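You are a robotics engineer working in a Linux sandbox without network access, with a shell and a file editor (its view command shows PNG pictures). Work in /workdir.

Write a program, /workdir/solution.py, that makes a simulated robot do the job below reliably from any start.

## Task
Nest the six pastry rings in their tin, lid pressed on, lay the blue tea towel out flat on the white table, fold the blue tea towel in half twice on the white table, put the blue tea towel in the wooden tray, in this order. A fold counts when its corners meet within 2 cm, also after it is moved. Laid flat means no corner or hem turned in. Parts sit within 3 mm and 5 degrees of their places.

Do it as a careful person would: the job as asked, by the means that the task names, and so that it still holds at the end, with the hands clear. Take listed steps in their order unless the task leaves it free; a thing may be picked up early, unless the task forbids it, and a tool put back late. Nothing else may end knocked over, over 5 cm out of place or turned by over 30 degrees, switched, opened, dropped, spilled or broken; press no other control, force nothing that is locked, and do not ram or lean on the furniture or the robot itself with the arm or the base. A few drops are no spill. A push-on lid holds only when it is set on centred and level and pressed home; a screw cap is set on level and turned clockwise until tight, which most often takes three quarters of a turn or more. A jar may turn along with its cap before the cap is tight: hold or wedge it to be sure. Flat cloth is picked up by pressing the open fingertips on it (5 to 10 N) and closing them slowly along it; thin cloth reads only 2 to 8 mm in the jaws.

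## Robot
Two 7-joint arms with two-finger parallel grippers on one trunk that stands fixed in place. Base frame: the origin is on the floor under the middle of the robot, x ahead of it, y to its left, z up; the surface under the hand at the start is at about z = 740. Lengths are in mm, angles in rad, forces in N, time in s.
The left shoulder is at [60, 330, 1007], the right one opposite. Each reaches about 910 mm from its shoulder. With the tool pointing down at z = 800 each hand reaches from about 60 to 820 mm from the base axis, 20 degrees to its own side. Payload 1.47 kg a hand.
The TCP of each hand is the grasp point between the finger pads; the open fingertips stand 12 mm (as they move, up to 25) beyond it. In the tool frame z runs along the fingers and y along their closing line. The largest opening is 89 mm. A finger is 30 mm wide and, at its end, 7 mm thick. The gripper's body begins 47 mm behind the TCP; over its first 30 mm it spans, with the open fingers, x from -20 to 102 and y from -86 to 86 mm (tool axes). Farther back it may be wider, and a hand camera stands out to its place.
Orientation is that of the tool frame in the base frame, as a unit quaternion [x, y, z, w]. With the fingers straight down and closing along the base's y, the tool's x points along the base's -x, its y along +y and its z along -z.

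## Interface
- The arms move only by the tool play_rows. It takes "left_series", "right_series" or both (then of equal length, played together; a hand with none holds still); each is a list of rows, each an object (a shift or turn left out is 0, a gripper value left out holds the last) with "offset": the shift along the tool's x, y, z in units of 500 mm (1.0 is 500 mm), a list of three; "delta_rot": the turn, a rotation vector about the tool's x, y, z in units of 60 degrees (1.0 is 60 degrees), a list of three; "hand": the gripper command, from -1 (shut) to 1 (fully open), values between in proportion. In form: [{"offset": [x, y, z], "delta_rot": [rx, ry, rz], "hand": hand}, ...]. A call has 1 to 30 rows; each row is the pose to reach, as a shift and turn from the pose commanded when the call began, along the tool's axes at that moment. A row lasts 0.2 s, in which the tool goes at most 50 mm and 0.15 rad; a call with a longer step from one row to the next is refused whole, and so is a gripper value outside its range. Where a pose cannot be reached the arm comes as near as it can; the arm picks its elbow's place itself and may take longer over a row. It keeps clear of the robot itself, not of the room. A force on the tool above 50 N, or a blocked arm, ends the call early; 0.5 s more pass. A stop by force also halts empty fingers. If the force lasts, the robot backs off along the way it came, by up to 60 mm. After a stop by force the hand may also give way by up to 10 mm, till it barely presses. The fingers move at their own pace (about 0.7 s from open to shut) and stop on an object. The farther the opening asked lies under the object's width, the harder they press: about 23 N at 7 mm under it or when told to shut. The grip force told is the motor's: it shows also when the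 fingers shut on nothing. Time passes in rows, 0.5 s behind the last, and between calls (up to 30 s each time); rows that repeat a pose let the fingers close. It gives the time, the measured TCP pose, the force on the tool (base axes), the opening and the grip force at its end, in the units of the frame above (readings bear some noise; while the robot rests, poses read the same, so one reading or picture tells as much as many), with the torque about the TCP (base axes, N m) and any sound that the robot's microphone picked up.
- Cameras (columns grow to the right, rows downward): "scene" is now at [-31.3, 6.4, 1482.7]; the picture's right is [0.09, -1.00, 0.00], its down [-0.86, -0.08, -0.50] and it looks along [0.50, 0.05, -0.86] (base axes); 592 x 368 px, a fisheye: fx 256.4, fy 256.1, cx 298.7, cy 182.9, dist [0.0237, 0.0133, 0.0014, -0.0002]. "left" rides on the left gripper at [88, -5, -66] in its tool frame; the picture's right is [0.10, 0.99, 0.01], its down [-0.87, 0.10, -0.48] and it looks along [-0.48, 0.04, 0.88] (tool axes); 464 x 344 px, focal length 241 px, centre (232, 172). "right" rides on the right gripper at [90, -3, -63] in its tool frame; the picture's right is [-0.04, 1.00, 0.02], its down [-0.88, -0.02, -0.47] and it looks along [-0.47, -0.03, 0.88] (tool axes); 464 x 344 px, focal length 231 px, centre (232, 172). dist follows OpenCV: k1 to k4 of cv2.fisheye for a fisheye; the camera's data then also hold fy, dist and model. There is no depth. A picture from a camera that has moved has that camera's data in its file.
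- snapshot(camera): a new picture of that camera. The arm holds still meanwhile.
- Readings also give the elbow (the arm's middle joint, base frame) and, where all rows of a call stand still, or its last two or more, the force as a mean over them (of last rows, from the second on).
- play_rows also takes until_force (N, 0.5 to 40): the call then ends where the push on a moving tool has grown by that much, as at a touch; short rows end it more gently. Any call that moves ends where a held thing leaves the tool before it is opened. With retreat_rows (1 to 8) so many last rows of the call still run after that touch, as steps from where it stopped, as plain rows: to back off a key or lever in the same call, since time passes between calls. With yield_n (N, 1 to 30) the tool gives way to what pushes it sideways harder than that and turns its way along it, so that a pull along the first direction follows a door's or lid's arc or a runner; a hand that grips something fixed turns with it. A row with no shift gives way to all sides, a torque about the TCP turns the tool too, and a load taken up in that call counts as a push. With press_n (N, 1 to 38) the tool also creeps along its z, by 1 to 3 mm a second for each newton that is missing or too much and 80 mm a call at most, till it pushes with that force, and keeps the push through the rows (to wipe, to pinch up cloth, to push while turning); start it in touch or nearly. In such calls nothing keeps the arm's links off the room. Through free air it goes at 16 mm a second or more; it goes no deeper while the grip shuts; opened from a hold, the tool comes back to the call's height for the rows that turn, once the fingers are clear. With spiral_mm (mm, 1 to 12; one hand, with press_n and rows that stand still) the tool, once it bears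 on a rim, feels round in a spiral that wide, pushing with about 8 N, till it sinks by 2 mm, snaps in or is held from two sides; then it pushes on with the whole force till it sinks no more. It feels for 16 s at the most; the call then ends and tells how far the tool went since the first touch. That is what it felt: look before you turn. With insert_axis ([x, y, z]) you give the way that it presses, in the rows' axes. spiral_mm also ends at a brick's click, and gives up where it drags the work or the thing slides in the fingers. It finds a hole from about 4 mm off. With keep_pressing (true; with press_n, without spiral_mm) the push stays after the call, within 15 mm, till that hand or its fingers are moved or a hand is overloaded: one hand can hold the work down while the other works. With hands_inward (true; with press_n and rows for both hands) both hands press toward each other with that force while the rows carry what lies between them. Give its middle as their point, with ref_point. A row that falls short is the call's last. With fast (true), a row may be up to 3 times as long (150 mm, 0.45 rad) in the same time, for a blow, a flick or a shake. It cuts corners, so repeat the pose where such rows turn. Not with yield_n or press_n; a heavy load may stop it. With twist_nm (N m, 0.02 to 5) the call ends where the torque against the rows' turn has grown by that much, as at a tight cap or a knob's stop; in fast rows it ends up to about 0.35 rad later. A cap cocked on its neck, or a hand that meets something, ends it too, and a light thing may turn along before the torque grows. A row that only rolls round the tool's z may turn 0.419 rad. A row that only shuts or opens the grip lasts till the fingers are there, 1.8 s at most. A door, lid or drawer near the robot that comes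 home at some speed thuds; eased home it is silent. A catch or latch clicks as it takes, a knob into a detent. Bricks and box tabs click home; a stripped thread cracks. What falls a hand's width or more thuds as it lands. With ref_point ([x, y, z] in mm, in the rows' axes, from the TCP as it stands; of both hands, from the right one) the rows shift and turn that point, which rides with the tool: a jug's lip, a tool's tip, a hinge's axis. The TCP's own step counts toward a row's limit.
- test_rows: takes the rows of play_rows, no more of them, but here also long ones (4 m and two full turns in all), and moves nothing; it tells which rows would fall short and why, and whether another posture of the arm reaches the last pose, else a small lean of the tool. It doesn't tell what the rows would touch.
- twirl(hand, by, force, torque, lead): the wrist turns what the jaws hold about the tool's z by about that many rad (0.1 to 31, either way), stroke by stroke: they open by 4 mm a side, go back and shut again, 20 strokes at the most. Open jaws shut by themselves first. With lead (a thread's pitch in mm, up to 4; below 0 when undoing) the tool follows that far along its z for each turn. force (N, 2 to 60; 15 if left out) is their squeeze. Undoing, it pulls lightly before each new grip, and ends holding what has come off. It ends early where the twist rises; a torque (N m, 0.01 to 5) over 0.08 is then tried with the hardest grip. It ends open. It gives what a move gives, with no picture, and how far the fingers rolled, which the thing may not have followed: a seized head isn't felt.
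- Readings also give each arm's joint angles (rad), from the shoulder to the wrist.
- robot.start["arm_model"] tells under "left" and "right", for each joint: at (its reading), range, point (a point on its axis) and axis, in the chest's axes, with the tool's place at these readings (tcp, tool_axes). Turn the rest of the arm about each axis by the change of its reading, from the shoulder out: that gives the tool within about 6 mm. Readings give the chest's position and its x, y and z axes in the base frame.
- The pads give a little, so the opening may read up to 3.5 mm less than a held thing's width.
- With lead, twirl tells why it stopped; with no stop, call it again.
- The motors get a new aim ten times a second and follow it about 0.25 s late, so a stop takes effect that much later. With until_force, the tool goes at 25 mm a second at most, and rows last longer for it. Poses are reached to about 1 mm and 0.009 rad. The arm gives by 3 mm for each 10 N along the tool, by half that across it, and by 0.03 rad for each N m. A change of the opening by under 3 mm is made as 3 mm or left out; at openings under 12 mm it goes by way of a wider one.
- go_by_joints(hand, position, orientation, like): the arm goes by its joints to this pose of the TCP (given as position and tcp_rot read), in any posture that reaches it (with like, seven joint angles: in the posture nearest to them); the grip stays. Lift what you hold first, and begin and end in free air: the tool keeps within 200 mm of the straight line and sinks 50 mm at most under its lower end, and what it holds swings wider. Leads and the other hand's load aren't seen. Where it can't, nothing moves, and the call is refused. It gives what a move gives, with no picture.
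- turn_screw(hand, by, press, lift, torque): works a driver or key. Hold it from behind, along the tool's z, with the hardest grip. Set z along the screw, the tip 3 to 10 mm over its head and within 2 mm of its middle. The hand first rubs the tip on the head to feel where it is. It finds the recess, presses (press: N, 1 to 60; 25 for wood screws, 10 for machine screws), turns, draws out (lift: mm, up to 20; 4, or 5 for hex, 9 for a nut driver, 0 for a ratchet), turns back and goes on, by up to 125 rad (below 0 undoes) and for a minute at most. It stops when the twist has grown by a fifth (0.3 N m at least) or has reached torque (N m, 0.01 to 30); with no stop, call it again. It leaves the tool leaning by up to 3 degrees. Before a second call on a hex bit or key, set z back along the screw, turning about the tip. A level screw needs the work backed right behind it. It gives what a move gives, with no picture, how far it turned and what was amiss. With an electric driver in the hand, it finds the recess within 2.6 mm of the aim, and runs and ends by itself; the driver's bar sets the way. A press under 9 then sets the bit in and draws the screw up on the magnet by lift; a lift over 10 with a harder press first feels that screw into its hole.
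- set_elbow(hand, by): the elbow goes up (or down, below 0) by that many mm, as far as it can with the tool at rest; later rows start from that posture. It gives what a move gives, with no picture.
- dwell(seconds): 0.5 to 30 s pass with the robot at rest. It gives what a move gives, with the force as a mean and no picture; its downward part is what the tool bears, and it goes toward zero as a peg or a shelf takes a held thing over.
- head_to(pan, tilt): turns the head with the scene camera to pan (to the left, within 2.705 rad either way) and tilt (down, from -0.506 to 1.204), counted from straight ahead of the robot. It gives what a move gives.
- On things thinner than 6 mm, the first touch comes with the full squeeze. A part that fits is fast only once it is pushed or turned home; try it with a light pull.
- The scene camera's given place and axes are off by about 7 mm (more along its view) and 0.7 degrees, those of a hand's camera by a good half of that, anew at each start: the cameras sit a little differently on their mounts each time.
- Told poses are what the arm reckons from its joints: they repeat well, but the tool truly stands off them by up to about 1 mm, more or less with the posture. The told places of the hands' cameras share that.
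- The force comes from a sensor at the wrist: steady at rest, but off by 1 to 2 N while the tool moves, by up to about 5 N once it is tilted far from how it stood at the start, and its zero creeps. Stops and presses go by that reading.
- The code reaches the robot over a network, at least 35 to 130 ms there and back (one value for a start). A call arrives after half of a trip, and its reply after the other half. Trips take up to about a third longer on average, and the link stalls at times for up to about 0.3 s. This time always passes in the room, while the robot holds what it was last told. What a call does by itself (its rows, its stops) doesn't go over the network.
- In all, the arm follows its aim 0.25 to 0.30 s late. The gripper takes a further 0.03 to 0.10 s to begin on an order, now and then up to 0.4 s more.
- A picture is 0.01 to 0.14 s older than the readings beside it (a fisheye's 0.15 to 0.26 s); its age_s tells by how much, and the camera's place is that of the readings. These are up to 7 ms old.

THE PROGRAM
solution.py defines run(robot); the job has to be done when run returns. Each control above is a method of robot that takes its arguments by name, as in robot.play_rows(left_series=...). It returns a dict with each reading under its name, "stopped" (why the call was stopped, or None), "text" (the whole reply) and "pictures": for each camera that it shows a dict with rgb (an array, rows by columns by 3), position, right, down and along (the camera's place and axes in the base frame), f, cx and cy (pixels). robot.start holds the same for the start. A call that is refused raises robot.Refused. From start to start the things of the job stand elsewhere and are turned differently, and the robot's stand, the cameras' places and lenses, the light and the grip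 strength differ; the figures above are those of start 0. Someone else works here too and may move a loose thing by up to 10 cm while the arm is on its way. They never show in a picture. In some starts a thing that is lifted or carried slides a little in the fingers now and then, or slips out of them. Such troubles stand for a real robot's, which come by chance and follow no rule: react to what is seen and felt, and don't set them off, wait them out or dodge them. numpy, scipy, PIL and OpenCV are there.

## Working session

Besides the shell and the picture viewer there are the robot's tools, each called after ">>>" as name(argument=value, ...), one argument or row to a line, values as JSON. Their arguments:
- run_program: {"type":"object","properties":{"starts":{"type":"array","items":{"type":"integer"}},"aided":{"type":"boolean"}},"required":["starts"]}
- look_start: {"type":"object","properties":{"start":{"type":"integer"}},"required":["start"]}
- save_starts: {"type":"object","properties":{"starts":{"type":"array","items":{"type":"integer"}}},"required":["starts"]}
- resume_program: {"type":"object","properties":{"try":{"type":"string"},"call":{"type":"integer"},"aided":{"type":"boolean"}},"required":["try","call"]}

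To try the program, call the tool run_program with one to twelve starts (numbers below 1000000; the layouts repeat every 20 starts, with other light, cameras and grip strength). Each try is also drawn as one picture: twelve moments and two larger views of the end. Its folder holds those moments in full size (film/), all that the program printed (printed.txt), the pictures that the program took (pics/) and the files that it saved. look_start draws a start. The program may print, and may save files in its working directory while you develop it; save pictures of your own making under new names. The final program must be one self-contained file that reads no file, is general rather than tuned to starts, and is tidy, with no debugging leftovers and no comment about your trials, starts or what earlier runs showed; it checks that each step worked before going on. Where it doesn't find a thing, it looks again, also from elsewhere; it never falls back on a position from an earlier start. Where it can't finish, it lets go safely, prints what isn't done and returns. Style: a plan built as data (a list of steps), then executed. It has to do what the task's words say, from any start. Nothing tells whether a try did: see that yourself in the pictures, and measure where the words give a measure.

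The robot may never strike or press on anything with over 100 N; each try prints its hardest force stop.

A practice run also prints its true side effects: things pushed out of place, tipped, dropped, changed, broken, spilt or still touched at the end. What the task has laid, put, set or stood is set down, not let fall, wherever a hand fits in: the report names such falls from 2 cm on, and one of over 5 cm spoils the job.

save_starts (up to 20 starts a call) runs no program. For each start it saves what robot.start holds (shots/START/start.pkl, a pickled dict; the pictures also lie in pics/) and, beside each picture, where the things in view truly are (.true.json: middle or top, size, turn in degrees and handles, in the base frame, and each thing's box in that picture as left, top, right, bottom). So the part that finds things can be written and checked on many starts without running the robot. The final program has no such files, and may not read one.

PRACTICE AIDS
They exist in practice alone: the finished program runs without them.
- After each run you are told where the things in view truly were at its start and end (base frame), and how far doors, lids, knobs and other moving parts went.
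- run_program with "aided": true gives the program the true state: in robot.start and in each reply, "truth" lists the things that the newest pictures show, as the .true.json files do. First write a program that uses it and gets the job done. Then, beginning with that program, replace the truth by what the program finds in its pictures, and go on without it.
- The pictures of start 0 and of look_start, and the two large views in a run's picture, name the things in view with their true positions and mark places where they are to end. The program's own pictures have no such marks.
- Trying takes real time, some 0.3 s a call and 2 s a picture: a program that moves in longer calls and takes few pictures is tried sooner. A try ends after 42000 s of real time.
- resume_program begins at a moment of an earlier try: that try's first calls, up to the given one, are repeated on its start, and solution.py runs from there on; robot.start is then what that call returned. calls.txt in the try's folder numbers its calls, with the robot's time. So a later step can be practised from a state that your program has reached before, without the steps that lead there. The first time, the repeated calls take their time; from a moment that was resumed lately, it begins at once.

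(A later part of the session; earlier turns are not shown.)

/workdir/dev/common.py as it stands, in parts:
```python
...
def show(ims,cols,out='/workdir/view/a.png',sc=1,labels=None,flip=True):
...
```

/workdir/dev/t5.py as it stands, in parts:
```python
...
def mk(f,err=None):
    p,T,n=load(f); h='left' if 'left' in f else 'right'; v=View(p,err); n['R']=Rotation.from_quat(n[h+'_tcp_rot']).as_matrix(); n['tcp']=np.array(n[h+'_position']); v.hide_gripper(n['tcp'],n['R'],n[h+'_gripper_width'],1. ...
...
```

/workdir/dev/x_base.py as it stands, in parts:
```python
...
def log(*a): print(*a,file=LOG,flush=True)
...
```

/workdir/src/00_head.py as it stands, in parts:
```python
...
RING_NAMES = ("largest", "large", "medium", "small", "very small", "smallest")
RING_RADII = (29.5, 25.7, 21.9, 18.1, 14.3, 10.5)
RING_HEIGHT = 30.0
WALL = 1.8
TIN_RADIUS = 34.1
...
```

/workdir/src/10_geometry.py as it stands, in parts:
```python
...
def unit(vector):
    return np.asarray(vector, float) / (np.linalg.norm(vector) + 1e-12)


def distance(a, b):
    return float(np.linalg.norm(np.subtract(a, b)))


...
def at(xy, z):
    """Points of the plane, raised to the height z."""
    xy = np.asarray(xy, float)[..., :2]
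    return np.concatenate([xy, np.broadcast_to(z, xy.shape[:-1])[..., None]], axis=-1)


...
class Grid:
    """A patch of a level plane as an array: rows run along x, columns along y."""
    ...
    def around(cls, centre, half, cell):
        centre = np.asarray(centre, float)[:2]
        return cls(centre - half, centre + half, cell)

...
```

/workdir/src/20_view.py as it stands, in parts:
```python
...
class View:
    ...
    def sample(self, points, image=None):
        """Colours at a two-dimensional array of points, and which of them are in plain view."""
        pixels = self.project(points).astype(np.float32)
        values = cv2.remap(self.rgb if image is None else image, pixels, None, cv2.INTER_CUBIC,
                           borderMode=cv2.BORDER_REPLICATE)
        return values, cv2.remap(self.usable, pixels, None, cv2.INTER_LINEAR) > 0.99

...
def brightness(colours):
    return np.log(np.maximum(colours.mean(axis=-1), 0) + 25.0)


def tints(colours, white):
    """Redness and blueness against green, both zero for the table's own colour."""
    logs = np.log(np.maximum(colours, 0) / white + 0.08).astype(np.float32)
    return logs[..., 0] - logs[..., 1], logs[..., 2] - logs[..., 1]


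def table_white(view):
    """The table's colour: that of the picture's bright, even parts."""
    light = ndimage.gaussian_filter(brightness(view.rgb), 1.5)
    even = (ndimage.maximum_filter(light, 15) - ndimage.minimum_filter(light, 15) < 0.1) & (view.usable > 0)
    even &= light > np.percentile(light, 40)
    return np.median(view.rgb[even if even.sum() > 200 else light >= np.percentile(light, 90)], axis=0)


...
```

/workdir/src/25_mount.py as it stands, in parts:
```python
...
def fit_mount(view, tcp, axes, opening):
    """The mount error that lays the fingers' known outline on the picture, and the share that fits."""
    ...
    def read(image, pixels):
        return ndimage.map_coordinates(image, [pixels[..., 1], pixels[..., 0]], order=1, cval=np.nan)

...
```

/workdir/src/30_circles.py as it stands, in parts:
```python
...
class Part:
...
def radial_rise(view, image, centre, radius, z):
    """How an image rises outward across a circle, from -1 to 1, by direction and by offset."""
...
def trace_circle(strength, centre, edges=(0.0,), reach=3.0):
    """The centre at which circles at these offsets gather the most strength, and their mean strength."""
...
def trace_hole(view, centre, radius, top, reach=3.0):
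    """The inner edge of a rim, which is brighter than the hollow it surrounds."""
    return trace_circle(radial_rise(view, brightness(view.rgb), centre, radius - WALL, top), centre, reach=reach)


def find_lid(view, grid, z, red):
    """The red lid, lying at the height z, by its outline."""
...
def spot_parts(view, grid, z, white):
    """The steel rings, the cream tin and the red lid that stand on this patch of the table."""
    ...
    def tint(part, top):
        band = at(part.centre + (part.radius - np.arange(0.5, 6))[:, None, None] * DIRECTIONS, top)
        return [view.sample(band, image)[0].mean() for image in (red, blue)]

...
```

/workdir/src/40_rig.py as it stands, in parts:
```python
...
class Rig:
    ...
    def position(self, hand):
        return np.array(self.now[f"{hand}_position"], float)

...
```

View /workdir/view/a.png

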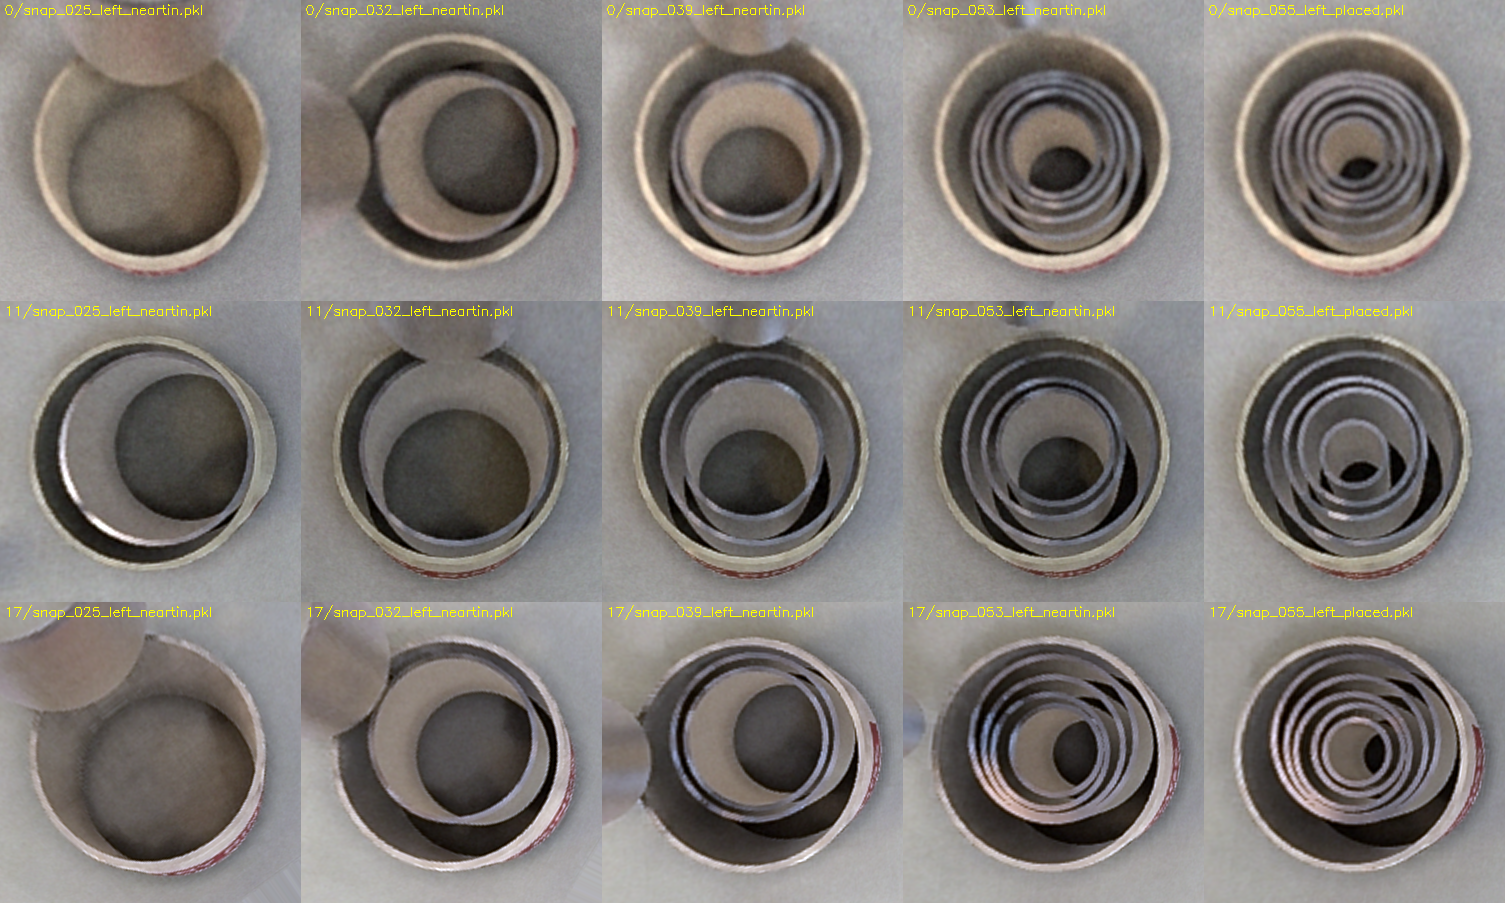

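```bash
cd /workdir && cat > dev/t6.py <<'E'
exec(open('/workdir/dev/t5.py').read().split('rows=[]')[0])
def nested(view,tin,radius,floor,k=0.5,wf=1.0):
    logs=np.log(view.rgb+25); steel=logs[...,2]-k*logs[...,0]; c=tin
    for reach in (min(6,TIN_RADIUS-WALL-radius),1.5):
        inner,outer=(radial_rise(view,steel,c,r,floor+RING_HEIGHT) for r in (radius-WALL,radius))
        far=(DIRECTIONS@unit(tin-view.position[:2])>0.2)[:,None]
        c,s=trace_circle(np.minimum(inner,-outer)*0.5+(inner-outer)*.25+wf*far*radial_rise(view,brightness(view.rgb),c,radius-WALL,floor),c,reach=reach)
    return c,s
for s in (0,11,17):
    v,T,n=mk(sorted(glob.glob(f'runs/003_start{s}/snap*left_survey.pkl'))[0]); err,ok=fit_mount(v,n['tcp'],n['R'],88.9); Z={0:740,11:741,17:733}[s]; w=table_white(v)
    for f in sorted(glob.glob(f'runs/003_start{s}/snap*left*.pkl')):
        tag=f.split('_')[-1][:-4]
        if tag not in ('neartin','placed','lidhover','lidlow','lidlift','lidnear','closed'): continue
        v,T,n=mk(f,err); R=n['R'][:2,:2]; c=np.array(T['ring tin' if 'ring tin' in T else 'tin lid']['centre'][:2])
        if tag in('neartin','placed','lidnear'):
            P=[p for p in spot_parts(v,Grid.around(c,60,0.5),Z,w) if p.radius==TIN_RADIUS]; 
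            if not P: print(s,tag,'NONE',f[-30:],trace_hole(v,c+2,TIN_RADIUS,Z+37),c); continue
            p=max(P,key=lambda p:p.score)
            print(s,tag,(p.centre-c)@R,round(p.score,2),'%.2f'%trace_hole(v,p.centre,TIN_RADIUS,Z+37)[1],round(p.tint[0]-p.tint[1],2),end=' | ')
            for nm,r in zip(RING_NAMES,RING_RADII):
                if tag!='placed': break
                t=T.get(nm+' pastry ring'); inside=t and distance(t['centre'][:2],c)<15
                q,s1=nested(v,p.centre,r,Z+4)
                if inside: print('%.2f'%(s1),(q-t['centre'][:2])@R,end=';')
                else: print('(%.2f)'%(s1),end='')
            print()
        else:
            t=T['tin lid']; p=find_lid(v,Grid.around(t['centre'],70,1),t['foot_top_z'][0],tints(cv2.GaussianBlur(v.rgb,(0,0),.7),w)[0]); print(s,tag,(p.centre-t['centre'][:2])@R,round(p.score,2))
E
python3 dev/t6.py | sed 's/  */ /g'
```

```text
0 neartin [-0.2 -0.2] 1.07 0.53 0.24 | 
0 placed [-0.3 0.1] 1.11 0.51 0.26 | (-0.08)(-0.04)(-0.02)(0.02)(0.09)(0.03)
0 neartin [-0.3 -0.2] 0.82 0.52 0.24 | 
0 placed [-0.1 -0.2] 1.02 0.49 0.19 | (0.11)0.48 [ 1. -0.3];(0.20)(0.17)(-0.01)(-0.02)
0 neartin [0.2 0.2] 0.85 0.52 0.17 | 
0 placed [ 0.4 -0.1] 1.12 0.50 0.19 | (0.04)0.29 [1.1 0.2];0.47 [ 1.1 -0.3];(0.20)(0.22)(0.07)
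0 neartin [-0.4 0.1] 0.94 0.53 0.17 | 
0 placed [-0.4 0.7] 1.13 0.52 0.18 | (0.03)0.23 [0.6 0. ];0.23 [-0. 0.5];0.50 [ 0.4 -0.1];(0.22)(0.19)
0 neartin [-0.2 0.5] 0.97 0.54 0.18 | 
0 placed [-0.4 0.5] 1.13 0.52 0.2 | (0.12)0.24 [0.4 0.7];0.21 [0.1 0.2];0.29 [ 0.4 -0.3];0.46 [ 0.3 -0. ];(0.24)
0 neartin [-0.5 0.3] 1.03 0.55 0.18 | 
0 placed [-0.2 0.4] 1.11 0.51 0.19 | (0.12)0.23 [0.7 0.7];0.20 [0.2 0.1];0.27 [0.6 0.5];0.32 [ 0.6 -0.2];0.45 [0.6 0.2];
0 lidhover [-1.1 0.2] 0.8
0 lidlow [-1.7 0.4] 0.77
0 lidlift [24. 0.9] 0.0
0 lidnear [-0.8 0.4] 0.91 0.52 0.38 | 
0 closed [2.5 2. ] 0.77
11 neartin [-0.3 0.3] 0.62 0.62 0.12 | 
11 placed [-0.3 0.5] 0.89 0.71 0.1 | 0.48 [-0. 0.2];(0.24)(0.16)(0.02)(-0.02)(0.09)
11 neartin [-0.5 0.4] 0.86 0.70 0.09 | 
11 placed [-0.1 0.6] 0.91 0.71 0.1 | 0.50 [0.3 0.2];(0.26)(0.15)(-0.03)(0.07)(0.05)
11 neartin [0.1 0.3] 0.75 0.64 0.09 | 
11 placed [0.1 0.3] 0.92 0.66 0.1 | 0.29 [0.4 0.3];(0.23)0.65 [0.3 0.1];(0.24)(0.15)(0.05)
11 neartin [-0. 0.5] 0.76 0.63 0.09 | 
11 placed [0.5 0.2] 0.99 0.65 0.11 | 0.31 [0.6 0.2];(0.05)0.39 [ 0.8 -0.1];0.65 [0.1 0.4];(0.24)(0.14)
11 neartin NONE rt11/snap_046_left_neartin.pkl (array([512.9, 174.3]), 0.42749273777008057) [513. 174.]
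11 placed [0.1 0.1] 1.02 0.67 0.1 | 0.30 [0.2 0.1];(0.05)0.39 [ 0.3 -0.1];0.65 [-0.2 0.3];(0.25)(0.16)
11 neartin [-0. 0.4] 0.88 0.67 0.1 | 
11 placed [-0. 0.1] 1.03 0.69 0.09 | 0.33 [0. 0.];(0.06)0.36 [ 0.2 -0.1];0.45 [-0.3 0.1];(0.14)0.67 [-0.2 0.1];
11 lidhover [-1.6 -0. ] 0.81
11 lidlow [-2.2 -0.2] 0.76
11 lidlift [23. -0.] 0.0
11 lidnear [-0.1 -0.1] 0.78 0.59 0.45 | 
11 closed [3.5 2.1] 0.89
17 neartin [0.1 0.6] 0.95 0.77 0.14 | 
17 placed [0.1 0.5] 1.1 0.77 0.15 | (0.01)(0.15)(-0.01)(0.03)(0.07)(0.04)
17 neartin [0.2 0.7] 0.81 0.65 0.16 | 
17 placed [0.2 0.6] 1.08 0.81 0.13 | (0.16)0.56 [0.7 0.3];(0.19)(0.14)(0.07)(0.08)
17 neartin [0.1 0.5] 0.81 0.71 0.12 | 
17 placed [0.2 0.6] 1.07 0.75 0.13 | (0.05)0.32 [0.9 0.2];0.68 [1.2 0.3];(0.20)(0.17)(0.16)
17 neartin [-0. 0.8] 0.86 0.68 0.11 | 
17 placed [-0.3 1. ] 1.15 0.79 0.12 | (0.05)0.15 [5.4 0.1];0.32 [0.3 0.6];0.67 [0.9 1.1];(0.18)(0.17)
17 neartin [0.3 0.1] 0.96 0.76 0.13 | 
17 placed [0.2 0.2] 1.17 0.77 0.15 | (0.05)0.33 [1.2 0.2];0.11 [8.6 3.3];0.41 [0.7 0.1];0.69 [0.5 0.5];(0.26)
17 neartin [-0.4 0.6] 1.03 0.76 0.12 | 
17 placed [0.1 0.6] 1.18 0.80 0.13 | (0.11)0.27 [0.6 0.9];0.33 [0.5 0.1];0.34 [0.8 0.5];0.38 [1.2 0. ];0.68 [0.9 0.7];
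17 lidhover [-1.2 0.4] 0.86
17 lidlow [-1.5 0.3] 0.79
17 lidlift [23. -1.] 0.0
17 lidnear [0.2 0.3] 0.82 0.65 0.34 | 
17 closed [2.8 1.2] 0.92
```

```bash
cd /workdir && cat > dev/t7.py <<'E'
exec(open('/workdir/dev/t5.py').read().split('rows=[]')[0])
D=[]
for s in (0,11,17):
    v,T,n=mk(sorted(glob.glob(f'runs/003_start{s}/snap*left_survey.pkl'))[0]); err,ok=fit_mount(v,n['tcp'],n['R'],88.9); Z={0:740,11:741,17:733}[s]; w=table_white(v)
    for f in sorted(glob.glob(f'runs/003_start{s}/snap*left_lid[hl][o]*.pkl')):
        v,T,n=mk(f,err); D.append((v,T['tin lid'],n['R'][:2,:2],tints(cv2.GaussianBlur(v.rgb,(0,0),.7),w)[0]))
for mode in (0,1):
  for LID_RADIUS in (37,37.5,38,38.5):
    for LID_HEIGHT in (10,12,14,16):
        o=[find_lid(v,Grid.around(t['centre'],70,1),t['foot_top_z'][0],r if mode==0 else (1-v.rgb[...,1]/np.median(v.rgb[...,1]))*0.7) for v,t,R,r in D]
        print(mode,LID_RADIUS,LID_HEIGHT,'%.2f'%np.mean([p.score for p in o]),np.array([(p.centre-d[1]['centre'][:2])@d[2] for p,d in zip(o,D)])[:,0])
show([v.sample(at(Grid.around(t['centre'],50,0.3).xy,t['foot_top_z'][0]+12))[0]*1.5 for v,t,R,r in D[:3]]+[v.sample(at(Grid.around(t['centre'],50,0.3).xy,t['foot_top_z'][0]+12),r)[0]*200+30 for v,t,R,r in D[:3]],3)
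E
python3 dev/t7.py
```

```text
0 37 10 1.49 [0.7 1.  0.6 1.  0.4 1.3]
0 37 12 1.10 [1.5 2.9 2.3 3.4 1.5 2.8]
0 37 14 0.86 [ 0.5 -0.4 -0.2  5.6  3.2  4.7]
0 37 16 0.75 [ 0.1  7.  -0.4  7.4 -0.1  6.5]
0 37.5 10 1.18 [0.6 1.  1.3 0.4 0.8 1.3]
0 37.5 12 0.87 [-0.  -1.  -0.9  3.7  2.4  3.5]
0 37.5 14 0.78 [-0.5 -1.  -1.   5.2 -0.6 -1. ]
0 37.5 16 0.71 [-0.6  6.2 -1.   6.5 -0.7  6.3]
0 38 10 0.89 [-0.7 -1.5 -1.6  2.2  1.4  2.1]
0 38 12 0.80 [-1.1 -1.7 -1.6 -2.2 -1.2 -1.5]
0 38 14 0.73 [-1.2 -1.7 -1.7  5.8 -1.3  5.2]
0 38 16 0.67 [-1.2  5.7  5.7  7.6 -1.3  8.2]
0 38.5 10 0.80 [-1.7 -2.3 -2.2 -2.8 -1.9 -2.1]
0 38.5 12 0.76 [-1.8 -2.3 -2.2 -2.8 -1.8 -2.1]
0 38.5 14 0.69 [-1.8  5.1 -2.3  5.5 -1.9  5.2]
0 38.5 16 0.61 [6.9 5.1 6.4 4.9 5.7 7.6]
1 37 10 0.28 [ 0.6 16.  -2.9  3.4  2.9 18. ]
1 37 12 0.17 [ 1.5  6.  -5.9 -0.  -8.1 18. ]
1 37 14 0.14 [ 3.4  9.  -5.9 15.  -9.1 19. ]
1 37 16 0.23 [ 4.5  8.  -4.9  6.2  1.9 19. ]
1 37.5 10 0.18 [ 0.8 16.  -2.9 -0.   2.9 18. ]
1 37.5 12 0.13 [ 2.6  6.  -5.9 -0.  -8.1 18. ]
1 37.5 14 0.13 [ 3.9  9.  -5.9 15.  -9.1 19. ]
1 37.5 16 0.22 [ 4.6  8.  -4.9  6.8  1.9 19. ]
1 38 10 0.13 [ 1.3 16.  -2.9 -0.   2.9 18. ]
1 38 12 0.12 [ 3.2  6.  -5.9 -0.  -8.1 18. ]
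1 38 14 0.12 [ 3.9  9.  -5.9 15.  -9.1 19. ]
1 38 16 0.22 [ 4.8  8.  -4.9  7.4  1.9 19. ]
1 38.5 10 0.12 [ 2.5 16.  -2.9 -0.   2.9 18. ]
1 38.5 12 0.12 [ 3.4  6.  -5.9 -0.  -8.1 18. ]
1 38.5 14 0.12 [ 4.4  9.  -5.9 15.  -9.1 19. ]
1 38.5 16 0.20 [ 4.6  8.  -4.9  7.7  1.9 19. ]
```

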